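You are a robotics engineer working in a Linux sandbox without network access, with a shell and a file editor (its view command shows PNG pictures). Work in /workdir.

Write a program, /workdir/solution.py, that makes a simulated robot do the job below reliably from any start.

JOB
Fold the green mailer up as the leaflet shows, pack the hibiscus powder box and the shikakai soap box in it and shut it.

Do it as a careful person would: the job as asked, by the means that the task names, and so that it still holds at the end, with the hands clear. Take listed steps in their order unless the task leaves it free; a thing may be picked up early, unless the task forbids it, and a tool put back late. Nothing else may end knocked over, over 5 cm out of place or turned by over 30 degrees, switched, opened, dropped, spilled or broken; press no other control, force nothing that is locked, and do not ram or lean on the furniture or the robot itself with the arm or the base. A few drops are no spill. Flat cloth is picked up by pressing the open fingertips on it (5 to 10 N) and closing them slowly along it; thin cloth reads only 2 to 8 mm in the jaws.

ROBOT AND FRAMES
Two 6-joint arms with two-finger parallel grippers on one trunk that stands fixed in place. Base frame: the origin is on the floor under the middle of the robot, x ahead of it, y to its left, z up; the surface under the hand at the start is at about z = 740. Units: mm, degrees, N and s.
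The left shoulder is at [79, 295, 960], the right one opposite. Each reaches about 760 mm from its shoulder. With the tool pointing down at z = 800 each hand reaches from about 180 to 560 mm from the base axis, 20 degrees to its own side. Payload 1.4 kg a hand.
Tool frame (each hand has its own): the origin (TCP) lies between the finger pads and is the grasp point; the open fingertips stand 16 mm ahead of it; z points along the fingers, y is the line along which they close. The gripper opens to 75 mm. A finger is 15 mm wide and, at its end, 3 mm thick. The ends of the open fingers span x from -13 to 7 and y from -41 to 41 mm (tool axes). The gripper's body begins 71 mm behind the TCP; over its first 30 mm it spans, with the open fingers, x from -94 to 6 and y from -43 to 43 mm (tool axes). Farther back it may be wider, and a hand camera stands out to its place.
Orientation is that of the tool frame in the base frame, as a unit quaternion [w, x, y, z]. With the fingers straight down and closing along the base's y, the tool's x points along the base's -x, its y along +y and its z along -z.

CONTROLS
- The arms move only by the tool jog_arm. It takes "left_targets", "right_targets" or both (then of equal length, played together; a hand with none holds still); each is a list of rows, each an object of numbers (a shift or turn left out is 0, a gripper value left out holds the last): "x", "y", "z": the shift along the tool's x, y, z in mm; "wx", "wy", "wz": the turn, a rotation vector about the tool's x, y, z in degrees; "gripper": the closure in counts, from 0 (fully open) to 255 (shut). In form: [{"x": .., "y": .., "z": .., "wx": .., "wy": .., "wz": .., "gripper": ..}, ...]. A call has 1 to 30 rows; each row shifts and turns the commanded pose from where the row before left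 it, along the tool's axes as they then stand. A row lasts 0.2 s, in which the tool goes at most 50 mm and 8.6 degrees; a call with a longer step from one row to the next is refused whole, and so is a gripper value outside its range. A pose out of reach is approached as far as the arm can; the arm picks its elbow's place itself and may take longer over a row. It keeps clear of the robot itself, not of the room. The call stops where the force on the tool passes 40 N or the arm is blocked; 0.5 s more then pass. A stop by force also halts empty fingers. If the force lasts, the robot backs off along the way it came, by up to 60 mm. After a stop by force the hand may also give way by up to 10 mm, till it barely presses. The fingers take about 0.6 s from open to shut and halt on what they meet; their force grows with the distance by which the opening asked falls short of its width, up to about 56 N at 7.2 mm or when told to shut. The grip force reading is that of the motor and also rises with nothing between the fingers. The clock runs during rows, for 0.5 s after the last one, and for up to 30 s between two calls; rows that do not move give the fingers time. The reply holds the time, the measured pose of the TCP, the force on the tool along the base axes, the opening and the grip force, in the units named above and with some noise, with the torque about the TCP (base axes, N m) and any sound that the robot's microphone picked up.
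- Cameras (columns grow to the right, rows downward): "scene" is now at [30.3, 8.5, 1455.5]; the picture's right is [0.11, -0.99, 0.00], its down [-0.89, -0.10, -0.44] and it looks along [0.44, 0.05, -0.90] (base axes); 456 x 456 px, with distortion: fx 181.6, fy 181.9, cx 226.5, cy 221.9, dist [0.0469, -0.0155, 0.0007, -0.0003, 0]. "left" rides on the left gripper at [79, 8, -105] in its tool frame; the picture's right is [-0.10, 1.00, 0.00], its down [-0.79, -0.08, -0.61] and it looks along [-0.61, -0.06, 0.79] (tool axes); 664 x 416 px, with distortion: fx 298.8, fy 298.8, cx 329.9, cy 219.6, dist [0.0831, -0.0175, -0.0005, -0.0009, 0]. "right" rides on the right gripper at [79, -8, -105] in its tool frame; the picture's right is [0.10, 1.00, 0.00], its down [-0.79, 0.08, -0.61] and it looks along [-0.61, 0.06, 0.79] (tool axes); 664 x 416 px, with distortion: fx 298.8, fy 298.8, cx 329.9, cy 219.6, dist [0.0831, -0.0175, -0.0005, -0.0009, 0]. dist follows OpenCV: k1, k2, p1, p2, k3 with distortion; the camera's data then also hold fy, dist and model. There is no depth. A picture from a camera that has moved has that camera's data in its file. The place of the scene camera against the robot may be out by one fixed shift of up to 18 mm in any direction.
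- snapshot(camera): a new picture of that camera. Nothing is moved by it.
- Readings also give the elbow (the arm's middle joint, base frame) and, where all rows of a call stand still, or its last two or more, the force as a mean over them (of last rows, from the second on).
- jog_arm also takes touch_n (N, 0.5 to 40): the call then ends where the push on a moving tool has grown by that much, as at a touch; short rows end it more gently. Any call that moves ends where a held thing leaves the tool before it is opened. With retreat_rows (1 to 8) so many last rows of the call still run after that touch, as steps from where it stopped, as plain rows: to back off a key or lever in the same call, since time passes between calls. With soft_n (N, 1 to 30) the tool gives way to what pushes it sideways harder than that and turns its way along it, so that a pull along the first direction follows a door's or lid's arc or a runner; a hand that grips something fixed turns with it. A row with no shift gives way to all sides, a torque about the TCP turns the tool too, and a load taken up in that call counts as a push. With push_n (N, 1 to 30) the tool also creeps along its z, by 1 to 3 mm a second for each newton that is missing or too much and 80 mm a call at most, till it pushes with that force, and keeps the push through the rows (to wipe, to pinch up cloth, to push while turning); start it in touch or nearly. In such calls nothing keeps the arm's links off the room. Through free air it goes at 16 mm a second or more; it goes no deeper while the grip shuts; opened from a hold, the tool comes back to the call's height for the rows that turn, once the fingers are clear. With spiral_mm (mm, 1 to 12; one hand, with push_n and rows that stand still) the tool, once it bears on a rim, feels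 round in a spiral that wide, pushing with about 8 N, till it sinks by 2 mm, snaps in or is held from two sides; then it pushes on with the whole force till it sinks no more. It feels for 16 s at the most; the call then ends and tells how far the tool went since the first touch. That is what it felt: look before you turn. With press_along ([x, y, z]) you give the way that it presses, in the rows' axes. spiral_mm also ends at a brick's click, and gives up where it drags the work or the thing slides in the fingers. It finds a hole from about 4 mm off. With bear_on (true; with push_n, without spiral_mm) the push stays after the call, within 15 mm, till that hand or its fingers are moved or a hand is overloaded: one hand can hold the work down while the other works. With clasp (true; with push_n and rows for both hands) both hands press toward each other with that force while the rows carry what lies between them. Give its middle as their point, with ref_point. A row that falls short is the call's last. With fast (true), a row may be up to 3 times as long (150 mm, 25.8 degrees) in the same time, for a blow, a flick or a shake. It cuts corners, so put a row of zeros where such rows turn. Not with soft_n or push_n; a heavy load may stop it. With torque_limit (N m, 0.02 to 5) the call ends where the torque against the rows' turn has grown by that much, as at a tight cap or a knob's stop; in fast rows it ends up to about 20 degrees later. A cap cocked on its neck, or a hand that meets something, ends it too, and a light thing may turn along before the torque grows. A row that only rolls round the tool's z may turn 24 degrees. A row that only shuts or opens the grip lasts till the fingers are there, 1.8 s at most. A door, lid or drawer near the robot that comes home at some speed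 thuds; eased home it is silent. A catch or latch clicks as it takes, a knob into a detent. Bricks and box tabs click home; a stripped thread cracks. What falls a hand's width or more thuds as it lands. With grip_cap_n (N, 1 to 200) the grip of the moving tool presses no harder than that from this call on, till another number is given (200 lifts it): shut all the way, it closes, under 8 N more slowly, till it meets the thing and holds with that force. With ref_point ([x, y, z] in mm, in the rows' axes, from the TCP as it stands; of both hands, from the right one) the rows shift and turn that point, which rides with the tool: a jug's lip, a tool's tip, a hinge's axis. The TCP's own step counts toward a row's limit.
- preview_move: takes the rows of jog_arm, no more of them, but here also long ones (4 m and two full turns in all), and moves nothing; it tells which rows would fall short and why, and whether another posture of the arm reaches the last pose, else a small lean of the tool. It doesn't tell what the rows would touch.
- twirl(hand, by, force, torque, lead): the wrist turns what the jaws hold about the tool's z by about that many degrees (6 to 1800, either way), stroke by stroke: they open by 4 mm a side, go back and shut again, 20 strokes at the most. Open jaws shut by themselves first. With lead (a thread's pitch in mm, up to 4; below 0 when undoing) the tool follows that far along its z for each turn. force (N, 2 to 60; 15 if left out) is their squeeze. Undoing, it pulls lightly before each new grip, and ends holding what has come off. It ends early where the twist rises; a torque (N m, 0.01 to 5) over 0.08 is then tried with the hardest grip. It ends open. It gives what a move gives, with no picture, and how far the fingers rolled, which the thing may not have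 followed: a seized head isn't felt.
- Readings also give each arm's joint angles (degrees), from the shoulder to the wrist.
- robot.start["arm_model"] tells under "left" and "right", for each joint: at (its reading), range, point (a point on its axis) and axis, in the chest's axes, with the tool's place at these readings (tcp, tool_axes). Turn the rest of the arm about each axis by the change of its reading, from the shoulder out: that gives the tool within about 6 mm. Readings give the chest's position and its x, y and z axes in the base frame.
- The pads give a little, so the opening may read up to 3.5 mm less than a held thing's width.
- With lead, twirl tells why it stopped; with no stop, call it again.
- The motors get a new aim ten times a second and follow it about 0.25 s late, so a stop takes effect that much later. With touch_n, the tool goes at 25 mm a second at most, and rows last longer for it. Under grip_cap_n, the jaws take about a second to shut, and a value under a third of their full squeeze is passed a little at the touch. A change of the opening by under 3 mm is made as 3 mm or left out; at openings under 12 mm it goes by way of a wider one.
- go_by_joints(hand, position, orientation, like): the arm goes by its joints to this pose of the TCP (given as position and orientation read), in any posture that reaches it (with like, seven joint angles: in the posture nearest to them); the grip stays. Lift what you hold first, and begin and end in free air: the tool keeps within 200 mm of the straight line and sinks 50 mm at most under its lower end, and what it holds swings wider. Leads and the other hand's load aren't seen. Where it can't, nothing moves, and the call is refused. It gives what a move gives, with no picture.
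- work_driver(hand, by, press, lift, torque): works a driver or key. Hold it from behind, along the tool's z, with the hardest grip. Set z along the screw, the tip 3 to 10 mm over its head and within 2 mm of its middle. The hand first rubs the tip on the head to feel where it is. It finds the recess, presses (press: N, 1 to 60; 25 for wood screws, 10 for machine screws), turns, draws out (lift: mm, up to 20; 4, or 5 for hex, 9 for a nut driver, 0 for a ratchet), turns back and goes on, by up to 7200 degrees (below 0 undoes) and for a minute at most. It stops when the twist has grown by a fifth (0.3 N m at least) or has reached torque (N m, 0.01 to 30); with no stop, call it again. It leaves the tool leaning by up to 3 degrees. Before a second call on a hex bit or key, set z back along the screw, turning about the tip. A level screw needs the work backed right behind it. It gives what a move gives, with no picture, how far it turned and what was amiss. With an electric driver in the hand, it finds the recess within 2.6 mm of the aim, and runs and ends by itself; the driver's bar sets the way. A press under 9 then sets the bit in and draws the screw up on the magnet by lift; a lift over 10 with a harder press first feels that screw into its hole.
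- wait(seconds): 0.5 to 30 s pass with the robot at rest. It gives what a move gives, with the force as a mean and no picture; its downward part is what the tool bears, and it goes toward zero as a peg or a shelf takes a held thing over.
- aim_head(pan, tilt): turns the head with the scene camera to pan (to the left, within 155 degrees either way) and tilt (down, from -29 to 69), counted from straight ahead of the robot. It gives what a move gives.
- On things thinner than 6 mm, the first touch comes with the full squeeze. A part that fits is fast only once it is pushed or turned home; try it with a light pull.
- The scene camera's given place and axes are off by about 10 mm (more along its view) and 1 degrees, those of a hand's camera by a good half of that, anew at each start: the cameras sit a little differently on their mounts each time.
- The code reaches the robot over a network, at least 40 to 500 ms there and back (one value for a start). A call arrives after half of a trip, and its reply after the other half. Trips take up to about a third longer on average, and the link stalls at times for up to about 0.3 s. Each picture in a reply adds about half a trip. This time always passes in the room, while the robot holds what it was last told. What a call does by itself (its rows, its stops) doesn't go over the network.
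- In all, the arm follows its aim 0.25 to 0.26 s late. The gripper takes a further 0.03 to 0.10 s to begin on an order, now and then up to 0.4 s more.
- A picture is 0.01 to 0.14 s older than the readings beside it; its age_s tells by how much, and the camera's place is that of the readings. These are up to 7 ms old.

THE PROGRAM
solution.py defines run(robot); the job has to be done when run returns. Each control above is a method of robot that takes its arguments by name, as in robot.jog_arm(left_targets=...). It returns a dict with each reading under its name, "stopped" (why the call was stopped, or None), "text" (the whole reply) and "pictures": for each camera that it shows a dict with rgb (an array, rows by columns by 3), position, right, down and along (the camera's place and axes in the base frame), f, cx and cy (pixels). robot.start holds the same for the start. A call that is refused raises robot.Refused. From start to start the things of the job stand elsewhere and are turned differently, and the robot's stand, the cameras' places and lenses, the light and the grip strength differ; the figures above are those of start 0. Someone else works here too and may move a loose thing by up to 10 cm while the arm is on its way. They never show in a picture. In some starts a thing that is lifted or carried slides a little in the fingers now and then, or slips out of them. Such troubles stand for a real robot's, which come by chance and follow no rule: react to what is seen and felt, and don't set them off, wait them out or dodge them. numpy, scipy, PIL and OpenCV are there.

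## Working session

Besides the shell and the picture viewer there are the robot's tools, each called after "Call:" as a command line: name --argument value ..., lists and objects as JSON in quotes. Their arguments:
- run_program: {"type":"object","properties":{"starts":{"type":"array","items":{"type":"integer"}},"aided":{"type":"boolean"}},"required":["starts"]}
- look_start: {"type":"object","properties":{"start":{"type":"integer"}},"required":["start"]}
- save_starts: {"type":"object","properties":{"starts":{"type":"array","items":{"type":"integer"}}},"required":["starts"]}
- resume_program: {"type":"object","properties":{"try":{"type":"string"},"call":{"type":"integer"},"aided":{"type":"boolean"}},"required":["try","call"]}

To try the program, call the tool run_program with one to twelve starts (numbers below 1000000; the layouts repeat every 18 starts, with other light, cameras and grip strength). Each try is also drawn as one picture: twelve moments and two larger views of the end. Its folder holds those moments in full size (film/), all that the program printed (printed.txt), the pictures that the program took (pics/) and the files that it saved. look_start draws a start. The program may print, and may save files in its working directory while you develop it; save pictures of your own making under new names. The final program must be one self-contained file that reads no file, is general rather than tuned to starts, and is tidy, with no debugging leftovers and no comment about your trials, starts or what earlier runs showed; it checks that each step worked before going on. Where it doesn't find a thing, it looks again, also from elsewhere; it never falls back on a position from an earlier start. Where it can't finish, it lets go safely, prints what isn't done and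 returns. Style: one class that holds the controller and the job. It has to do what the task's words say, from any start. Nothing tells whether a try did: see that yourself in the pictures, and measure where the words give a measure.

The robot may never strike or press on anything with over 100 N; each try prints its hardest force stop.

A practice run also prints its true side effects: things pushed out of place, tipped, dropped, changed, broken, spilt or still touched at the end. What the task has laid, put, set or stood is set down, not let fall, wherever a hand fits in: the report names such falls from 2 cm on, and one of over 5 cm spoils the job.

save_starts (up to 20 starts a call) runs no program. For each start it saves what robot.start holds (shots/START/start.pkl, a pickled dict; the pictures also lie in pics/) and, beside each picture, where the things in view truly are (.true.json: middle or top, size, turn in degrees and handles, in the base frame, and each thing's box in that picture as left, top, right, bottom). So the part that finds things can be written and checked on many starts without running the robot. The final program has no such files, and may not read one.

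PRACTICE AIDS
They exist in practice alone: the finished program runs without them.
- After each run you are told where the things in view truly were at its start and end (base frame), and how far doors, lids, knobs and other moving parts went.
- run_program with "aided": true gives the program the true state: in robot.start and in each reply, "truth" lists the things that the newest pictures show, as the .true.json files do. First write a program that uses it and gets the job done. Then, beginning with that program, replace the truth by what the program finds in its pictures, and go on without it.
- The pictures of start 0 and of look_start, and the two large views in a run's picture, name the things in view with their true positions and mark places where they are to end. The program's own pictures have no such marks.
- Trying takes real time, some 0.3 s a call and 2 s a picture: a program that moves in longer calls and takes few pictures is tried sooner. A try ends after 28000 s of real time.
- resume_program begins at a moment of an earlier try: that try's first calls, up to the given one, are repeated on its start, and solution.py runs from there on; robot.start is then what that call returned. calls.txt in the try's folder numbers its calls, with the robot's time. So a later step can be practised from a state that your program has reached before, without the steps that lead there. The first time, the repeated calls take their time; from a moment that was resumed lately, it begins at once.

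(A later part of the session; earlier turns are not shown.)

Call:
resume_program --try "006_start13" --call 57 --aided true

```text
start 13: the program ran to its end; ended at 113 s after 21 calls; force stops 0; side effects: none; picture: runs/011_start13/film.png
truly, at the start (base frame, mm): green mailer middle [409.0, -35.0, 741.0], turned -80.0 degrees; hibiscus powder box middle [502.0, 205.0, 749.0], turned 17.0 degrees; green mailer inside top [413.0, -35.0, 743.0], turned -80.0 degrees; shikakai soap box middle [372.0, 252.0, 749.0], turned -177.0 degrees; green mailer left inner wall middle [376.0, 156.0, 741.0], turned to 0.0 degrees (shut 90.0, open 0.0); green mailer left wall top middle [382.0, 122.0, 741.0], turned to 0.0 degrees (shut 90.0, open 0.0); green mailer left outer wall middle [388.0, 88.0, 741.0], turned to -0.0 degrees (shut 90.0, open 0.0); green mailer left front ear middle [304.0, 63.0, 741.0], turned to -0.0 degrees (shut 90.0, open 0.0); folded uniform shorts middle [378.0, -617.0, 763.0], turned -90.0 degrees; green mailer left back ear middle [475.0, 93.0, 741.0], turned to 0.0 degrees (shut 90.0, open 0.0); folded uniform shorts middle [366.0, -627.0, 747.0], turned -91.0 degrees; green mailer right inner wall middle [442.0, -227.0, 741.0], turned to 0.0 degrees (shut 90.0, open 0.0); green mailer left lid wing middle [563.0, 98.0, 741.0], turned to 0.0 degrees (shut 90.0, open 0.0); green mailer front wall middle [323.0, -50.0, 741.0], turned to 0.0 degrees (shut 90.0, open 0.0); green mailer right front ear middle [343.0, -163.0, 741.0], turned to -0.0 degrees (shut 90.0, open 0.0); green mailer right wall top middle [436.0, -193.0, 741.0], turned to 0.0 degrees (shut 90.0, open 0.0)
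truly, at the end (base frame, mm): green mailer middle [410.0, -18.0, 742.0], turned -83.0 degrees; hibiscus powder box middle [502.0, 205.0, 749.0], turned 17.0 degrees; green mailer inside top [414.0, -18.0, 743.0], turned -83.0 degrees; shikakai soap box middle [372.0, 252.0, 749.0], turned -177.0 degrees; green mailer right inner wall middle [433.0, -211.0, 742.0], turned to -0.0 degrees (shut 90.0, open 0.0); green mailer right wall top middle [429.0, -177.0, 742.0], turned to -0.0 degrees (shut 90.0, open 0.0); green mailer right outer wall middle [425.0, -142.0, 742.0], turned to 0.1 degrees (shut 90.0, open 0.0); green mailer front wall middle [322.0, -29.0, 742.0], turned to -0.0 degrees (shut 90.0, open 0.0); green mailer back wall middle [497.0, -7.0, 741.0], turned to 0.0 degrees (shut 90.0, open 0.0); green mailer right back ear middle [509.0, -122.0, 742.0], turned to 0.0 degrees (shut 90.0, open 0.0); green mailer left outer wall middle [395.0, 106.0, 742.0], turned to 0.0 degrees (shut 90.0, open 0.0); green mailer right front ear middle [337.0, -143.0, 742.0], turned to 0.1 degrees (shut 90.0, open 0.0); green mailer left front ear middle [310.0, 86.0, 742.0], turned to 0.0 degrees (shut 90.0, open 0.0); green mailer left back ear middle [482.0, 106.0, 742.0], turned to 0.0 degrees (shut 90.0, open 0.0); green mailer left wall top middle [390.0, 141.0, 742.0], turned to -0.0 degrees (shut 90.0, open 0.0); green mailer lid middle [583.0, 3.0, 742.0], turned to 0.0 degrees (shut 90.0, open 0.0)
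truly, parts that move: green mailer left inner wall turns from 90 (shut) to 0 (open) degrees: 0 at the start, 0 to 0 on the way, -0 at the end; green mailer left wall top turns from 90 (shut) to 0 (open) degrees: 0 at the start, 0 to 0 on the way, -0 at the end; green mailer left outer wall turns from 90 (shut) to 0 (open) degrees: -0 at the start, -0 to -0 on the way, 0 at the end; green mailer left front ear turns from 90 (shut) to 0 (open) degrees: -0 at the start, -0 to -0 on the way, 0 at the end; green mailer left back ear turns from 90 (shut) to 0 (open) degrees: 0 at the start, 0 to 0 on the way, 0 at the end; green mailer right inner wall turns from 90 (shut) to 0 (open) degrees: 0 at the start, 0 to 0 on the way, -0 at the end; green mailer left lid wing turns from 90 (shut) to 0 (open) degrees: 0 at the start, 0 to 0 on the way, 0 at the end; green mailer front wall turns from 90 (shut) to 0 (open) degrees: 0 at the start, 0 to 0 on the way, -0 at the end
!! margin left [-20, 0, 25] -17.05124899152449
   >> left hand out of reach, approached as far as the arm can: row 9 (row 9: joint 6 at its end (1 is at the shoulder); short by 1.0 mm and 3.0 degrees)
!! margin left [-20.   0.  25.] -17.05124899152449
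   >> left hand out of reach, approached as far as the arm can: row 1 (row 1: joint 6 at its end (1 is at the shoulder); short by 3.0 mm and 6.0 degrees)
!! margin left [-20.   0.  25.] -17.05124899152449
   >> left hand out of reach, approached as far as the arm can: row 1 (row 1: joint 6 at its end (1 is at the shoulder); short by 3.0 mm and 6.0 degrees)
!! margin left [-20.   0.  25.] -17.05124899152449
   >> left hand out of reach, approached as far as the arm can: row 1 (row 1: joint 6 at its end (1 is at the shoulder); short by 2.0 mm and 6.0 degrees)
!! margin left [-20, 0, -25] -17.05124899152449
   >> left hand out of reach, approached as far as the arm can: row 1 (row 1: joint 6 at its end (1 is at the shoulder); short by 6.0 mm and 2.0 degrees)
up       [126.1 -82.7  17.6] 0.1 -0.0
up       [207.4  -0.7  19.1] 0.1 -0.0 -0.0
```

```bash
cd /workdir; ls; ls dev runs; wc -l dev/*; cat dev/build.sh; cat dev/lib0.py dev/kin.py dev/model.py
```

```text
dev
geo.py
pics
runs
shots
solution.py
start0
dev:
build.sh
calib.py
cam.py
crop.py
ctl.py
e1.py
e2.py
e3.py
e4.py
e5.py
e6.py
e7.py
e8.py
e9.py
kin.py
lib0.py
model.py
mont.py
vis0.py
zero.py

runs:
002_start17
003_start13
004_start13
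005_start13
005_start9
006_start13
007_start13
008_start13
009_start13
010_start13
011_start13
    1 dev/build.sh
   64 dev/calib.py
   12 dev/cam.py
   10 dev/crop.py
  132 dev/ctl.py
   26 dev/e1.py
   22 dev/e2.py
   16 dev/e3.py
   26 dev/e4.py
   19 dev/e5.py
   18 dev/e6.py
   33 dev/e7.py
   24 dev/e8.py
   33 dev/e9.py
   30 dev/kin.py
   49 dev/lib0.py
   39 dev/model.py
   13 dev/mont.py
   40 dev/vis0.py
   17 dev/zero.py
  624 total
cd /workdir; cat dev/lib0.py dev/kin.py dev/model.py dev/vis0.py dev/calib.py dev/ctl.py dev/$1.py > solution.py
import numpy as np, cv2, pickle, os, sys
from scipy.spatial.transform import Rotation as Rot
from PIL import Image
np.set_printoptions(precision=1,suppress=True,linewidth=200)
def quatR(q): return Rot.from_quat([q[1],q[2],q[3],q[0]]).as_matrix()
def Rquat(R):
    x,y,z,w=Rot.from_matrix(R).as_quat(); return [float(w),float(x),float(y),float(z)]
def rot(axis,deg): 
    a=np.asarray(axis,float); return Rot.from_rotvec(a/np.linalg.norm(a)*np.radians(deg)).as_matrix()
def unit(v):
    v=np.asarray(v,float); return v/np.linalg.norm(v)
DOWN=np.diag([-1.,1,-1])
X,Y,Z=np.eye(3)
class Bot:
    def __init__(s,robot):
        s.r=robot; s.last=robot.start
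        s.cmd={h:s.pose(h) for h in ('left','right')}
    def pose(s,h):
        return np.array(s.last[h+'_position'],float),quatR(s.last[h+'_orientation'])
    def rows(s,h,p,R,n):
        p0,R0=s.cmd[h]; rv=Rot.from_matrix(R0.T@R).as_rotvec()
        out=[];Rk=R0
        for k in range(n):
            d=Rk.T@(p-p0)/n; w=np.degrees(rv)/n
            out.append(dict(x=d[0],y=d[1],z=d[2],wx=w[0],wy=w[1],wz=w[2]))
            Rk=Rk@Rot.from_rotvec(rv/n).as_matrix()
        return out
    def go(s,grip=None,step=40,**kw):
        T={h:kw.pop(h) for h in ('left','right') if h in kw}
        n=1
        for h,(p,R) in T.items():
            p0,R0=s.cmd[h]
            n=max(n,int(np.ceil(np.linalg.norm(np.array(p)-p0)/step)),int(np.ceil(np.degrees(Rot.from_matrix(R0.T@R).magnitude())/8)))
        rows={h:s.rows(h,np.array(p,float),R,n) for h,(p,R) in T.items()}
        if grip is not None:
            for h in rows: rows[h][0]['gripper']=grip
        for k in range(0,n,30):
            s.last=s.r.jog_arm(**{h+'_targets':[{a:float(b) for a,b in r.items()} for r in rows[h][k:k+30]] for h in rows},**kw)
        for h,(p,R) in T.items():
            s.cmd[h]=(np.array(p,float),R)
            pm,Rm=s.pose(h)
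            if getattr(s,'verbose',0): print('t',s.last['time'],h,'cmd',np.array(p,float),'err',pm-p,'rot',np.degrees(Rot.from_matrix(Rm@R.T).as_rotvec()),'F',s.last[h+'_wrist_force'],'q',s.last[h+'_joint angles'],s.last['stopped'])
        return s.last
    def snap(s,cam,name=None):
        r=s.r.snapshot(camera=cam)
        if not hasattr(s,'log'): s.log=[]
        s.log.append(dict(name=name,cam=cam,pic=r['pictures'][cam],read={k:v for k,v in s.last.items() if k not in('pictures',)},truth=r.get('truth')))
        pickle.dump(s.log,open('log.pkl','wb'))
        return r['pictures'][cam]
QLIM=np.array([[-148,173],[-88,118],[2,175],[-88,88],[2,178],[-118,118]],float)
SIDE={'left':1,'right':-1}
def Rx(a):
    c,s=np.cos(np.radians(a)),np.sin(np.radians(a)); return np.array([[1,0,0],[0,c,-s],[0,s,c]])
def Ry(a):
    c,s=np.cos(np.radians(a)),np.sin(np.radians(a)); return np.array([[c,0,s],[0,1,0],[-s,0,c]])
def Rz(a):
    c,s=np.cos(np.radians(a)),np.sin(np.radians(a)); return np.array([[c,-s,0],[s,c,0],[0,0,1]])
def fk(h,q,full=False):
    s=SIDE[h]; R=Rz(-s*q[0]); b=np.array([60,300.*s,960]); sh=b+R@[20,0,0]
    R2=R@Ry(q[1]); el=sh+R2@[0,0,264]
    R3=R2@Ry(q[2]-90); wr=el+R3@[245,0,60]
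    R4=R3@Ry(q[3]-90); W=wr+R4@[0,0,-74]
    R5=R4@Rx(s*(q[4]-90)); R6=R5@Rz(s*q[5])
    p=W+R6@[-44,0,-166.3]
    if full: return p,R6@DOWN,[b,sh,el,wr,W],[-s*Z,R[:,1],R[:,1],R[:,1],s*R4[:,0],s*R5[:,2]]
    return p,R6@DOWN
def ik(h,p,Rt):
    s=SIDE[h]; R6=Rt@DOWN; W=np.asarray(p,float)-R6@[-44,0,-166.3]-[60,300.*s,960]
    a=np.degrees(np.arctan2(W[1],W[0])); M=Rz(-a)@R6
    pitch=np.degrees(np.arctan2(M[0,2],M[2,2])); side=np.degrees(-np.arcsin(np.clip(M[1,2],-1,1))); roll=np.degrees(np.arctan2(M[1,0],M[1,1]))
    w=np.array([np.hypot(W[0],W[1])-20,0,W[2]])-Ry(pitch)@[0,0,-74]
    d=np.hypot(w[0],w[2]); L=np.hypot(245,60)
    c=(d*d-264**2-L*L)/(2*264*L)
    bend=np.degrees(np.arccos(np.clip(c,-1,1)))
    q2=np.degrees(np.arctan2(w[0],w[2])-np.arctan2(L*np.sin(np.radians(bend)),264+L*np.cos(np.radians(bend))))
    q3=bend+np.degrees(np.arctan2(60,245))
    q=np.array([-s*a,q2,q3,pitch+180-q2-q3,90+s*side,s*roll])
    m=min((q-QLIM[:,0]).min(),(QLIM[:,1]-q).min(),(264+L-d)/2)
    return q,m
TABLE=740.0
THICK=2.7
def _mirror(poly): return [(-x,y) for x,y in poly[::-1]]
def _whole(half): return half+_mirror(half)
_EAR=[(89.9,60),(138.5,60.5),(142.3,64),(142.3,102),(117,115.8),(89.9,117.8)]
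_WING=[(82,122),(90,124),(101,128.5),(112.5,137),(125,151),(136,168),(136,204),(82,222.7)]
# name: (parent, point on the hinge, hinge axis, outline in the flat blank)
PANELS={'base':(None,(0,0),(1,0),_whole([(93.3,-56.5),(93.3,56.5)])),
 'front':('base',(0,-56.5),(-1,0),_whole([(4,-109.6),(8,-112.5),(10.5,-119.5),(89.9,-119.5),(89.9,-56.5)])),
 'back':('base',(0,56.5),(1,0),_whole([(89.9,56.5),(89.9,119.6)])),
 'lid':('back',(0,119.6),(1,0),_whole([(82,119.6),(82,229.3)])),
 'tuck':('lid',(0,229.3),(1,0),_whole([(77.5,229.3),(77.5,265),(76,273),(71.5,279.2),(65.3,283.5),(58,285.3)]))}
for _n,_s in (('R',1),('L',-1)):
    _m=(lambda p:p) if _s>0 else _mirror
    PANELS['outer'+_n]=('base',(93.3*_s,0),(0,-_s),_m([(93.3,-58),(156.2,-58),(156.2,58),(93.3,58)]))
    PANELS['top'+_n]=('outer'+_n,(156.2*_s,0),(0,-_s),_m([(156.2,-53.5),(163.1,-53.5),(163.1,53.5),(156.2,53.5)]))
    PANELS['inner'+_n]=('top'+_n,(163.1*_s,0),(0,-_s),_m([(163.1,-53.5),(225.3,-50.6),(225.3,50.6),(163.1,53.5)]))
    PANELS['bear'+_n]=('back',(89.9*_s,88),(0,-_s),_m(_EAR))
    PANELS['fear'+_n]=('front',(89.9*_s,-88),(0,-_s),_m([(x,-y) for x,y in _EAR[::-1]]))
    PANELS['wing'+_n]=('lid',(82*_s,172),(0,-_s),_m(_WING))
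SLOTS=[[(s*83.7,t*18.3),(s*88.7,t*18.3),(s*88.7,t*42),(s*83.7,t*42)] for s in (1,-1) for t in (1,-1)]
def frames(ang):
    """Pose (R,t) of each panel: flat blank coordinates (z from the card's middle) to the mailer frame (z from the table)."""
    F={}
    for n,(par,pt,ax,_) in PANELS.items():
        if par is None: F[n]=(np.eye(3),np.array([0,0,THICK/2])); continue
        R=rot([*ax,0],ang.get(n,0.)); p=np.array([*pt,0.]); Rp,tp=F[par]
        F[n]=(Rp@R,Rp@(p-R@p)+tp)
    return F
def outline_samples(step=4.):
    P=[];N=[]
    polys=[np.array(v[3],'f4') for v in PANELS.values()]
    for poly in polys:
        for a,b in zip(poly,np.roll(poly,-1,0)):
            L=np.linalg.norm(b-a); d=(b-a)/L; n=np.array([d[1],-d[0]]); k=int(L/step)
            for t in (np.arange(k)+.5)/max(k,1):
                p=a+t*(b-a)
                if all(cv2.pointPolygonTest(o,tuple(map(float,p+n*e)),False)<0 for o in polys for e in (1,4,7)): P.append([*p,0]);N.append([*n,0])
    return np.array(P),np.array(N)
```

```bash
cd /workdir; cat dev/vis0.py dev/calib.py dev/cam.py dev/ctl.py dev/e9.py
```

```text
def cam_R(p): return np.array([p['right'],p['down'],p['along']],float).T
def project(p,P,R=None,t=None):
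    R=cam_R(p) if R is None else R; t=p['position'] if t is None else t
    c=(np.asarray(P,float)-t)@R; z=np.maximum(c[...,2],1e-3)
    x=c[...,0]/z;y=c[...,1]/z;k1,k2,p1,p2,k3=p['dist'];r2=np.minimum(x*x+y*y,4.0)
    f=1+r2*(k1+r2*(k2+r2*k3))
    return np.stack([p['f']*(x*f+2*p1*x*y+p2*(r2+2*x*x))+p['cx'],p['fy']*(y*f+p1*(r2+2*y*y)+2*p2*x*y)+p['cy']],-1)
def ortho(p,c,M,box,sc,R=None,t=None):
    xs=np.arange(box[0],box[1],1/sc);ys=np.arange(box[3],box[2],-1/sc)
    gx,gy=np.meshgrid(xs,ys);P=c+np.stack([gx,gy,0*gx],-1)@M.T
    uv=project(p,P,R,t).astype('f4')
    return cv2.remap(p['rgb'],uv[...,0],uv[...,1],cv2.INTER_CUBIC)
from scipy.optimize import least_squares
from scipy.ndimage import map_coordinates,gaussian_filter
def greenness(p):
    im=cv2.GaussianBlur(p['rgb'].astype('f4'),(0,0),.7); return (im[...,1]-im[...,0])/(im.sum(-1)+20)
def orth(R):
    u,_,v=np.linalg.svd(R); return u@v
PO,NO=outline_samples()
def edge_obs(p,g,R,t,w):
    """outline of the flat blank: camera pose (R,t) in the mailer frame; returns points, tangents, pixels"""
    P=PO.copy(); P[:,2]=np.where(((t-P)*NO).sum(1)>0,0,THICK); T=np.cross(NO,Z)
    a=project(p,P,R,t); d=project(p,P+T,R,t)-a; d/=np.linalg.norm(d,axis=1)[:,None]+1e-9
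    n=np.stack([d[:,1],-d[:,0]],1); n*=np.sign(((project(p,P+NO,R,t)-a)*n).sum(1))[:,None]
    s=np.arange(-w-4,w+4.01,.5); uv=a[:,None]+n[:,None]*s[None,:,None]
    q=map_coordinates(g,[uv[...,1],uv[...,0]],order=1,cval=np.nan)
    ok=~np.isnan(q).any(1)&((P-t)@R[:,2]>30); q=np.nan_to_num(q)
    k=np.argmax((q[:,:-6]-q[:,6:])[:,5:-5],1)+8; i=np.arange(len(P))
    hi,lo=q[i,k-7],q[i,k+7]; ok&=(hi>.08)&(lo<-.045)
    mid=(hi+lo)/2; win=q[i[:,None],k[:,None]+np.arange(-5,6)]
    off=s[k]+.5*(np.clip((win-lo[:,None])/(hi-lo+1e-6)[:,None],0,1).sum(1)-5.5)
    return P[ok],n[ok],(a+n*off[:,None])[ok]
def fit_flat(p,R,t,ws=(30,20,12,6,4,3)):
    g=greenness(p); R0,t0=R,t; x=np.zeros(6)
    for w in ws:
        P,n,U=edge_obs(p,g,R,t,w)
        def res(x): return np.r_[((project(p,P,Rot.from_rotvec(x[:3]/200).as_matrix()@R0,t0+x[3:])-U)*n).sum(1),x*.03*(1+w/3)]
        r=least_squares(res,x,loss='cauchy',f_scale=max(.6,w/4)); x=r.x
        R,t=Rot.from_rotvec(x[:3]/200).as_matrix()@R0,t0+x[3:]
    return R,t,(P,n,U,r.fun[:-6])
MOUNT_T={h:np.array([79.2,7.85*s,-104.7]) for h,s in SIDE.items()}
MOUNT_R={h:orth(np.array([[-.0976*s,-.7865,-.6099],[.9952,-.0771*s,-.0598*s],[0,-.6128,.7902]])) for h,s in SIDE.items()}
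def gravity_moments(h,q):
    p,R,pts,ax=fk(h,q,True)
    loads=[((pts[1]+pts[2])/2,1.2,1),((pts[2]+pts[3])/2,1.0,2),((pts[3]+pts[4])/2,.4,3),(pts[4],.4,4),(p+R@[-36,0,-90],.7,5)]
    piv=pts+[pts[4]]
    return np.array([sum(m*9.81e-3*np.cross(c-piv[j],-Z)@ax[j] for c,m,k in loads if k>=j) for j in range(6)])
APEX=np.array([5.5,38.6,16.])
def find_tips(p,h):
    """Pixels of the two open fingertips in a hand camera's picture."""
    g=greenness(p); lum=cv2.GaussianBlur(p['rgb'].astype('f4').mean(-1),(0,0),.7); out={}
    for sg in (1,-1):
        tip,body=project(p,np.array([APEX*[1,sg,1],[-8,43*sg,-30]]),MOUNT_R[h],MOUNT_T[h]); u,v=body.astype(int)
        g0=np.median(g[v-6:v+7,u-6:u+7]); l0=np.median(lum[v-6:v+7,u-6:u+7])
        x0,y0=int(tip[0])-70,int(tip[1])-45
        big=lambda a: cv2.resize(a[y0:y0+150,x0:x0+140],None,fx=4,fy=4,interpolation=cv2.INTER_LINEAR)
        G=big(g)-g0; m=((G<.075)&(G>-.055)&(big(lum)<2.2*l0+25)).astype('u1')
        m=cv2.morphologyEx(m,cv2.MORPH_OPEN,cv2.getStructuringElement(cv2.MORPH_ELLIPSE,(15,15)))
        n,lab=cv2.connectedComponents(m); k=lab[min((v-y0)*4,599),np.clip((u-x0)*4,0,559)]
        if k==0: continue
        ys,xs=np.nonzero(lab==k); d=unit(tip-body); s=xs*d[0]+ys*d[1]; top=s>s.max()-8
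        c=np.array([xs[top].mean(),ys[top].mean()]); c+=d*(s.max()-c@d)
        width=(s>s.max()-60).sum()/16
        if 110<width<260: out[sg]=(c-1.5)/4+[x0,y0]
    return out
class Calib:
    """Per arm: joint offsets 0:6, sag 6:9, base shift 9:12, base tilt 12:14, camera shift 14:17, camera turn 17:20."""
    SIG=np.r_[.5,.6,.6,2.5,2,2.5, .06,.08,.3, 9,6,5, .3,.5, 4,4,4, .3,.3,.3]
    MEAN=np.r_[0,0,0,0,0,0, .03,.03,.25, 0,0,0, 0,0, 0,0,0, 0,0,0]
    def __init__(s):
        s.x={h:s.MEAN.copy() for h in SIDE}; s.views=[]; s.tips={h:[] for h in SIDE}; s.pic={}
    def true(s,h,q,x=None,g=None):
        x=s.x[h] if x is None else x; g=gravity_moments(h,q) if g is None else g
        p,R=fk(h,q+x[:6]+np.r_[0,x[6:9]*g[1:4],0,0]); b=np.array([60,300.*SIDE[h],960]); T=Rx(x[12])@Ry(x[13])
        return b+x[9:12]+T@(p-b),T@R
    def joints(s,h,p,R):
        x=s.x[h]; b=np.array([60,300.*SIDE[h],960]); T=Rx(x[12])@Ry(x[13])
        q=ik(h,b+T.T@(p-b-x[9:12]),T.T@R)[0]-x[:6]
        return q-np.r_[0,x[6:9]*gravity_moments(h,q)[1:4],0,0]
    def mount(s,h,x=None):
        x=s.x[h] if x is None else x
        return Rot.from_rotvec(np.radians(x[17:20])).as_matrix()@MOUNT_R[h],MOUNT_T[h]+x[14:17]
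    def camera(s,h,q,x=None,g=None):
        p,R=s.true(h,q,x,g); C,t=s.mount(h,x); return R@C,p+R@t
    def pic_joints(s,h,p):
        R=orth(cam_R(p))@MOUNT_R[h].T; return ik(h,p['position']-R@MOUNT_T[h],R)[0]
    def add_flat(s,h,p,blank):
        q=s.pic_joints(h,p); R,t=s.camera(h,q); M=Rz(blank[2]); c=np.array([*blank[:2],TABLE]); s.pic[h]=p
        R,t,(P,n,U,e)=fit_flat(p,M.T@R,M.T@(t-c))
        ok=abs(e)<1.2
        if ok.sum()<60 or ok.mean()<.7: return False
        k=max(1,ok.sum()//50); s.views.append((h,q,gravity_moments(h,q),P[ok][::k],n[ok][::k],U[ok][::k])); return True
    def solve(s,blank,sig=(8,8,2)):
        hs=list(SIDE); blank=np.array(blank,float)
        def res(v):
            b=blank+v[:3]; M=Rz(b[2]); c=np.array([*b[:2],TABLE]); X={h:v[3+20*i:23+20*i] for i,h in enumerate(hs)}; out=[v[:3]/sig]
            for h,q,g,P,n,U in s.views: out.append(((project(s.pic[h],c+P@M.T,*s.camera(h,q,X[h],g))-U)*n).sum(1)*.5)
            for h in hs:
                out.append((X[h]-s.MEAN)/s.SIG)
                for P,U in s.tips[h]: out.append((project(s.pic[h],P,*s.mount(h,X[h]))-U)*2)
            return np.concatenate(out)
        r=least_squares(res,np.r_[0,0,0,s.x['left'],s.x['right']],loss='soft_l1',f_scale=2,x_scale=np.r_[sig,s.SIG,s.SIG],max_nfev=12)
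        s.x={h:r.x[3+20*i:23+20*i] for i,h in enumerate(hs)}; s.rms=np.std(r.fun)
        return blank+r.x[:3]
def cam_mount(start,h):
    p=start['pictures'][h]; P=np.array(start[h+'_position']); R=quatR(start[h+'_orientation'])
    return R.T@(p['position']-P), R.T@np.array([p['right'],p['down'],p['along']]).T
def view_pose(mount,h,eye,at,tilt_up=12):
    t,C=mount; best=None
    a=unit(np.array(at,float)-eye); e=unit(np.cross(a,X if abs(a[0])<.9 else Y))
    for roll in range(0,360,5):
        r=rot(a,roll)@e; Rc=np.array([r,np.cross(a,r),a]).T@Rx(-tilt_up)
        R=Rc@C.T; u,_,v=np.linalg.svd(R); R=u@v; p=np.array(eye,float)-R@t
        m=ik(h,p,R)[1]
        if best is None or m>best[0]: best=(m,p,R)
    return best
TIP=np.array([0,0,16.])
NAMES={'front wall':'front','back wall':'back','lid':'lid','tuck flap':'tuck'}
for _a,_b in (('right','R'),('left','L')):
    NAMES.update({_a+' outer wall':'outer'+_b,_a+' wall top':'top'+_b,_a+' inner wall':'inner'+_b,_a+' back ear':'bear'+_b,_a+' front ear':'fear'+_b,_a+' lid wing':'wing'+_b})
def tool(z,y=None,x=None):
    z=unit(z)
    if y is not None: y=unit(y-z*(np.asarray(y)@z)); x=np.cross(y,z)
    else: x=unit(x-z*(np.asarray(x)@z)); y=np.cross(z,x)
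    return np.array([x,y,z]).T
def angle(A,B): return np.degrees(Rot.from_matrix(A.T@B).magnitude())
def slerp(A,B,f): return A@Rot.from_rotvec(f*Rot.from_matrix(A.T@B).as_rotvec()).as_matrix()
class Ctl:
    def __init__(s,robot,state=None):
        s.r=robot; s.last=robot.start; s.C=Calib(); s.log=[]; s.ang={}; s.calls=0; s.mech=[]; s.cen={}
        s.cmd={h:s.read(h) for h in SIDE}; s.bias={h:np.zeros(3) for h in SIDE}; s.goal={}
        if state:
            S=pickle.load(open(f'/workdir/runs/{state[0]}/state_{state[1]}.pkl','rb'))
            s.C.x=S['x']; s.cmd=S['cmd']; s.bias=S['bias']; s.goal=S['goal']; s.blank=S['blank']; s.ang=S['ang']; s.calls=S['calls']
    def save(s,name):
        pickle.dump(dict(x=s.C.x,cmd=s.cmd,bias=s.bias,goal=s.goal,blank=s.blank,ang=s.ang,calls=s.calls),open(f'state_{name}.pkl','wb')); print('SAVED',name,'call',s.calls)
    def read(s,h): return np.array(s.last[h+'_position'],float),quatR(s.last[h+'_orientation'])
    def q(s,h): return ik(h,*s.read(h))[0]
    def M(s): return Rz(s.blank[2]),np.array([*s.blank[:2],TABLE])
    def world(s,tip,R):
        M,c=s.M(); return c+M@(np.asarray(tip,float)-R@TIP),M@R
    def tip(s,h):
        M,c=s.M(); p,R=s.C.true(h,s.q(h)); return M.T@(p+R@TIP-c)
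    def margin(s,h,tip,R): return ik(h,*s.world(tip,R))[1]
    def call(s,name,**kw):
        s.last=getattr(s.r,name)(**kw); s.calls+=1; s.truth(s.last); return s.last
    def sync(s):
        """aided: take the mailer's pose from the truth"""
        F=frames(s.ang); A=[[0,0]]; B=[s.true_blank[:2]]
        for n,p in s.piv.items():
            par,pt=PANELS[n][:2]; pt=(pt[0],{'bear':88.7,'fear':-88.7,'wing':172.7}.get(n[:4],pt[1]))
            if par=='base' or all(abs(v)<3 for v in s.ang.values()): A.append((F[par][0]@[*pt,0]+F[par][1])[:2]); B.append(p[:2])
        A,B=np.array(A,float),np.array(B,float); a,b=A-A.mean(0),B-B.mean(0)
        y=np.degrees(np.arctan2((a[:,0]*b[:,1]-a[:,1]*b[:,0]).sum(),(a*b).sum())) if len(A)>2 else s.true_blank[3]
        s.blank=np.r_[B.mean(0)-Rz(y)[:2,:2]@A.mean(0),y]
    def truth(s,r):
        piv=s.piv={}
        for t in r.get('truth') or []:
            n=NAMES.get(t['name'][13:])
            if n: s.ang[n]=t['now']; piv[n]=t['pivot']
            if t['name']=='green mailer': s.true_blank=(*t['centre'],t['yaw'],t['tilt'])
    def play(s,paths,**kw):
        """paths: hand -> list of (p,R,grip) in reading space, one row each"""
        n=max(len(v) for v in paths.values())
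        for k in range(0,n,30):
            args={}
            for h,v in paths.items():
                rows=[]
                for i in range(k,min(k+30,n)):
                    p,R,g=v[min(i,len(v)-1)]; p0,R0=s.cmd[h]; d=R0.T@(p-p0); w=np.degrees(Rot.from_matrix(R0.T@R).as_rotvec())
                    row=dict(zip(('x','y','z','wx','wy','wz'),map(float,np.r_[d,w])))
                    if g is not None: row['gripper']=int(g)
                    rows.append(row); s.cmd[h]=(p,R)
                args[h+'_targets']=rows
            r=s.call('jog_arm',**args,**kw)
            s.mech.append({h:(ik(h,*s.cmd[h])[0],s.q(h),r[h+'_wrist_force'],r[h+'_torque']) for h in SIDE})
            extra=[l for l in r['text'].split('\n') if not any(l.startswith(a) for a in ('time','left_','right_','chest','head pan','left joints','right joints','stops so'))]
            if extra: print('   >>',' | '.join(extra))
            if r['stopped'] or 'out of reach' in r['text']:
                for h in paths: s.cmd[h]=s.read(h); s.bias[h]=np.zeros(3)
                return False
        return True
    def rows(s,h,way,step,turn,grip):
        out=[]; p0,R0=s.cmd[h]
        for w in way:
            p,R=fk(h,s.C.joints(h,*s.world(w[0],w[1]))); p=p+s.bias[h]
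            m=s.margin(h,w[0],w[1])
            if m<2: print('!! margin',h,w[0],m)
            n=max(1,int(np.ceil(max(np.linalg.norm(p-p0)/step,angle(R0,R)/turn))))
            g=w[2] if len(w)>2 else grip
            out+=[(p0+(p-p0)*i/n,slerp(R0,R,i/n),g) for i in range(1,n+1)]; p0,R0=p,R
        s.goal[h]=(np.array(way[-1][0],float),way[-1][1])
        return out
    def move(s,h,*way,step=30,turn=8,grip=None,**kw):
        return s.play({h:s.rows(h,way,step,turn,grip)},**kw)
    def both(s,L,R,step=30,turn=8,**kw):
        return s.play({'left':s.rows('left',L,step,turn,None),'right':s.rows('right',R,step,turn,None)},**kw)
    def swing(s,h,q1,grip=None):
        q0=ik(h,*s.cmd[h])[0]; s.bias[h]=np.zeros(3); n=1
        while True:
            P=[fk(h,q0+(q1-q0)*i/n) for i in range(n+1)]
            if all(np.linalg.norm(a[0]-b[0])<40 and angle(a[1],b[1])<8.3 for a,b in zip(P,P[1:])): break
            n+=1
        return [(*a,grip) for a in P[1:]]
    def fly(s,h,tip,R,grip=None):
        m=s.margin(h,tip,R)
        if m<2: print('!! margin',h,tip,m)
        s.goal[h]=(np.array(tip,float),R)
        return s.play({h:s.swing(h,s.C.joints(h,*s.world(tip,R)),grip)})
    def settle(s,h,tol=.8,n=3):
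        M,c=s.M()
        for _ in range(n):
            e=s.goal[h][0]-s.tip(h)
            if np.linalg.norm(e)<tol: break
            s.bias[h]=s.bias[h]+M@e*.9; s.move(h,s.goal[h])
    def grip(s,h,g,**kw): s.play({h:[(*s.cmd[h],g)]*2},**kw)
    def home(s,*hs,grip=None):
        s.play({h:s.swing(h,ik(h,[300,330*SIDE[h],1000],DOWN)[0],grip) for h in hs})
    def snap(s,cam,name=''):
        r=s.r.snapshot(camera=cam); s.calls+=1; s.truth(r); p=r['pictures'][cam]
        s.log.append(dict(name=name,cam=cam,pic=p,read={k:v for k,v in s.last.items() if k!='pictures'},truth=r.get('truth'),x=dict(s.C.x),blank=getattr(s,'blank',None),ang=dict(s.ang),true_blank=getattr(s,'true_blank',None)))
        pickle.dump(s.log,open('log.pkl','wb')); return p
    def say(s,tag,h,*names):
        M,c=s.M(); tb=getattr(s,'true_blank',None)
        mv=np.r_[(M.T@(np.array(tb[:3])-c))[:2],tb[2]-741,(tb[3]-s.blank[2]+180)%360-180,tb[4]] if tb else ''
        print(f"{tag:10s} t{s.last['time']:.0f} goal",s.goal[h][0],'tip',s.tip(h),'F',M.T@s.last[h+'_wrist_force'],'op',s.last[h+'_opening'],'|',' '.join(f'{n}={s.ang.get(n,np.nan):.0f}' for n in names),'| mv',np.round(mv).astype(int) if tb else '')
    def calibrate(s):
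        m=[t for t in s.last['truth'] if t['name']=='green mailer'][0]; s.blank=np.array([*m['centre'][:2],m['yaw']]); M,c=s.M()
        s.home('left','right'); rng=np.random.default_rng(1)
        for h in SIDE:
            poses=[]; pic=s.r.start['pictures'][h]
            while len(poses)<60:
                R=Rot.from_rotvec(np.radians([rng.uniform(-45,45),rng.uniform(-40,10),0])).as_matrix()@Rz(rng.uniform(-120,120))@DOWN
                p=c+[rng.uniform(-120,150),rng.uniform(-200,200),rng.uniform(50,110)]
                q,mg=ik(h,p,R); Rc=R@MOUNT_R[h]; tc=p+R@MOUNT_T[h]
                if mg<10 or tc[2]<860: continue
                P=c+PO@M.T; uv=project(pic,P,Rc,tc); vis=(uv[:,0]>0)&(uv[:,0]<664)&(uv[:,1]>0)&(uv[:,1]<300)&((P-tc)@Rc[:,2]>50)
                if vis.mean()>.6: poses.append(q)
            Q=np.array(poses); W=Q*[2,2,1,1,1,.6]; pick=[int(np.argmin(Q[:,5]))]
            while len(pick)<8: pick.append(int(np.argmax(np.min(np.linalg.norm(W[:,None]-W[pick],axis=2),1))))
            for k,q in enumerate(sorted(Q[pick],key=lambda q:q[5])):
                s.play({h:s.swing(h,q,0)+[(*fk(h,q),0)]}); p=s.snap(h,'cal'); s.C.add_flat(h,p,s.blank)
                g=greenness(p)
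                for sg,u in find_tips(p,h).items():
                    i=u.astype(int)
                    if g[i[1]-12:i[1]-4,i[0]-12:i[0]+12].min()>.06: s.C.tips[h].append((APEX*[1,sg,1],u))
            s.home(h,grip=255)
        s.blank=s.C.solve(s.blank,(.5,.5,.3)); print('calib',s.C.rms,len(s.C.views),[len(v) for v in s.C.tips.values()],s.blank)
def run(robot):
    s=Ctl(robot,('006_start13','ready'))
    s.move('right',([240,0,20],s.goal['right'][1]))
    RL=s.goal['left'][1]
    s.move('left',([-20,0,25],RL)); RL=tool([.3,0,-1],y=[0,-1,0]); s.fly('left',[-20,0,25],RL,grip=0); s.settle('left'); s.move('left',([-20,0,-25],RL),step=8)
    tilt=28
    R=tool([-np.sin(np.radians(tilt)),0,-np.cos(np.radians(tilt))],x=[0,-1,0])
    sg=np.sign(R[0,1]); off=-R[:,1]*sg*37.5
    def say(tag,N): print(f'{tag:8s}',s.tip('right')-off,' '.join(f'{s.ang[n]:.1f}' for n in N))
    for N,hx,L,y in ((('fearR','front'),89.9,52.4,-83),(('outerR','topR','innerR'),93.3,132,0)):
        s.sync()
        P=lambda x,z:(np.array([x,y,z])+off,R)
        A=lambda r,a:P(hx+r*np.cos(np.radians(a)),1.3+r*np.sin(np.radians(a)))
        s.move('right',P(hx+L+10,70),P(hx+L+4,12),grip=0); s.settle('right')
        s.move('right',P(hx+L+4,-3),step=5)
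        s.move('right',P(hx+L-17,-1),step=4)
        s.move('right',P(hx+L-17,12),P(hx+L-22,24),step=2); say('up',N)
        if s.ang[N[0]]<2: continue
        if L<100:
            s.move('right',A(32,55),A(30,65),step=3); say('55',N)
            s.move('right',A(34,30),A(34,5),step=4); say(' back',N)
            for a in (70,90,110,130,170):
                s.move('right',*[A(34,b) for b in range(10,a+1,10)],step=8); say(f'at{a}',N)
                s.move('right',*[A(34,b) for b in range(a,9,-10)],step=8); say(' back',N)
            s.call('wait',seconds=20); say(' wait',N); s.snap('right')
            s.move('right',P(160,20))
        else:
            s.move('right',A(108,18),A(100,28),step=3); say('25',N)
            s.move('right',A(70,35),A(50,40),step=4); say('40',N); s.snap('right')
            for a in (60,90,110,130):
                s.move('right',*[A(50,b) for b in range(40,a+1,10)],step=8); say(f'at{a}',N)
                s.move('right',*[A(50,b) for b in range(a,9,-10)],step=8); say(' back',N)
            s.call('wait',seconds=20); say(' wait',N);s.snap('right')
```

```bash
cd /workdir; ls pics start0/pics runs/011_start13 runs/011_start13/film; cat shots/13/pics/000_scene.true.json | head -c 5000
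```

```text
pics:
a.png
ov0.png
ov1.png

runs/011_start13:
calls.txt
film
film.png
printed.txt
solution.py

runs/011_start13/film:
00_80s.png
01_85s.png
02_85s.png
03_91s.png
04_91s.png
05_97s.png
06_97s.png
07_103s.png
08_103s.png
09_109s.png
10_109s.png
11_113s.png

start0/pics:
000_left.json
000_left.png
000_right.json
000_right.png
000_scene.json
000_scene.png
{"time_s": 0.0, "things": [{"name": "green mailer", "centre": [409.0, -35.0, 741.0], "size": [186.0, 113.0, 3.0], "yaw": -80.0, "tilt": 0, "foot_top_z": [740.0, 743.0], "box": [236, 238, 283, 266]}, {"name": "hibiscus powder box", "centre": [502.0, 205.0, 749.0], "size": [90.0, 52.0, 19.0], "yaw": 17.0, "tilt": 0, "foot_top_z": [740.0, 759.0], "box": [204, 210, 215, 229]}, {"name": "green mailer inside", "top": [413.0, -35.0, 743.0], "size": [142.0, 86.0], "yaw": -80.0}, {"name": "shikakai soap box", "centre": [372.0, 252.0, 749.0], "size": [78.0, 48.0, 19.0], "yaw": -177.0, "tilt": 0, "foot_top_z": [740.0, 759.0], "box": [180, 233, 198, 253]}, {"name": "green mailer left inner wall", "centre": [376.0, 156.0, 741.0], "handles": [[372.0, 179.0, 741.0]], "moves": "turns", "axis": [0.99, 0.17, 0.0], "pivot": [381.0, 125.0, 741.0], "now": 0.0, "shut_open": [90.0, 0.0], "box": [203, 237, 220, 261]}, {"name": "green mailer left wall top", "centre": [382.0, 122.0, 741.0], "moves": "turns", "axis": [0.99, 0.17, 0.0], "pivot": [383.0, 119.0, 741.0], "now": 0.0, "shut_open": [90.0, 0.0], "box": [217, 237, 222, 261]}, {"name": "green mailer left outer wall", "centre": [388.0, 88.0, 741.0], "moves": "turns", "axis": [0.99, 0.17, 0.0], "pivot": [393.0, 57.0, 741.0], "now": -0.0, "shut_open": [90.0, 0.0], "box": [219, 236, 236, 262]}, {"name": "green mailer left front ear", "centre": [304.0, 63.0, 741.0], "handles": [[305.0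, 83.0, 741.0]], "moves": "turns", "axis": [0.99, 0.17, 0.0], "pivot": [306.0, 38.0, 741.0], "now": -0.0, "shut_open": [90.0, 0.0], "box": [222, 262, 236, 278]}, {"name": "folded uniform shorts", "centre": [378.0, -617.0, 763.0], "size": [204.0, 180.0, 15.0], "yaw": -90.0, "tilt": 0, "foot_top_z": [755.0, 770.0], "box": [389, 264, 465, 329]}, {"name": "green mailer left back ear", "centre": [475.0, 93.0, 741.0], "handles": [[468.0, 111.0, 741.0]], "moves": "turns", "axis": [0.99, 0.17, 0.0], "pivot": [481.0, 68.0, 741.0], "now": 0.0, "shut_open": [90.0, 0.0], "box": [226, 225, 238, 237]}, {"name": "folded uniform shorts", "centre": [366.0, -627.0, 747.0], "size": [204.0, 180.0, 15.0], "yaw": -91.0, "tilt": 0, "foot_top_z": [737.0, 757.0], "box": [388, 267, 462, 333]}, {"name": "green mailer right inner wall", "centre": [442.0, -227.0, 741.0], "handles": [[446.0, -250.0, 741.0]], "moves": "turns", "axis": [-0.99, -0.17, 0.0], "pivot": [437.0, -196.0, 741.0], "now": 0.0, "shut_open": [90.0, 0.0], "box": [297, 242, 318, 268]}, {"name": "green mailer left lid wing", "centre": [563.0, 98.0, 741.0], "handles": [[571.0, 123.0, 741.0]], "moves": "turns", "axis": [0.99, 0.17, 0.0], "pivot": [565.0, 75.0, 741.0], "now": 0.0, "shut_open": [90.0, 0.0], "box": [228, 207, 240, 225]}, {"name": "green mailer front wall", "centre": [323.0, -50.0, 741.0], "moves": "turns", "axis": [-0.17, 0.99, 0.0], "pivot": [354.0, -45.0, 741.0], "now": 0.0, "shut_open": [90.0, 0.0], "box": [235, 262, 284, 282]}, {"name": "green mailer right front ear", "centre": [343.0, -163.0, 741.0], "handles": [[351.0, -182.0, 741.0]], "moves": "turns", "axis": [-0.99, -0.17, 0.0], "pivot": [337.0, -139.0, 741.0], "now": -0.0, "shut_open": [90.0, 0.0], "box": [282, 267, 297, 282]}, {"name": "green mailer right wall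 top", "centre": [436.0, -193.0, 741.0], "moves": "turns", "axis": [-0.99, -0.17, 0.0], "pivot": [436.0, -189.0, 741.0], "now": 0.0, "shut_open": [90.0, 0.0], "box": [296, 242, 301, 267]}]}
```

Call:
look_start --start 13

```text
time: 0.0
left_position: [328.9, 221.2, 983.2]
left_orientation: [0.001, -0.001, 1.0, 0.005]
left_wrist_force: [0.1, 0.1, -0.1]
left_torque: [0.0, 0.03, -0.01]
left_opening: 75.0
left_gripper_force: 0.0
left_joint angles: [14.4, 11.0, 0.0, 91.7, 77.2, 90.5, 14.5]
left_elbow: [127.9, 281.9, 1219.0]
right_position: [286.5, -428.2, 985.7]
right_orientation: [0.001, 0.001, 1.0, -0.006]
right_wrist_force: [0.1, -0.7, -0.2]
right_torque: [-0.01, 0.0, -0.02]
right_opening: 75.0
right_gripper_force: 0.1
right_joint angles: [-25.0, 5.5, 0.0, 97.6, 76.5, 90.6, -24.9]
right_elbow: [101.0, -319.0, 1223.0]
chest position: [0.1, 0.1, 960.0]
chest axes: [[1.0, 0.0, 0.0], [0.0, 1.0, 0.0], [0.0, 0.0, 1.0]]
head pan, tilt: [14.1, 56.2]
pictures: runs/012_start13/pics/000_scene.png, runs/012_start13/pics/000_right.png, runs/012_start13/pics/000_left.png
```

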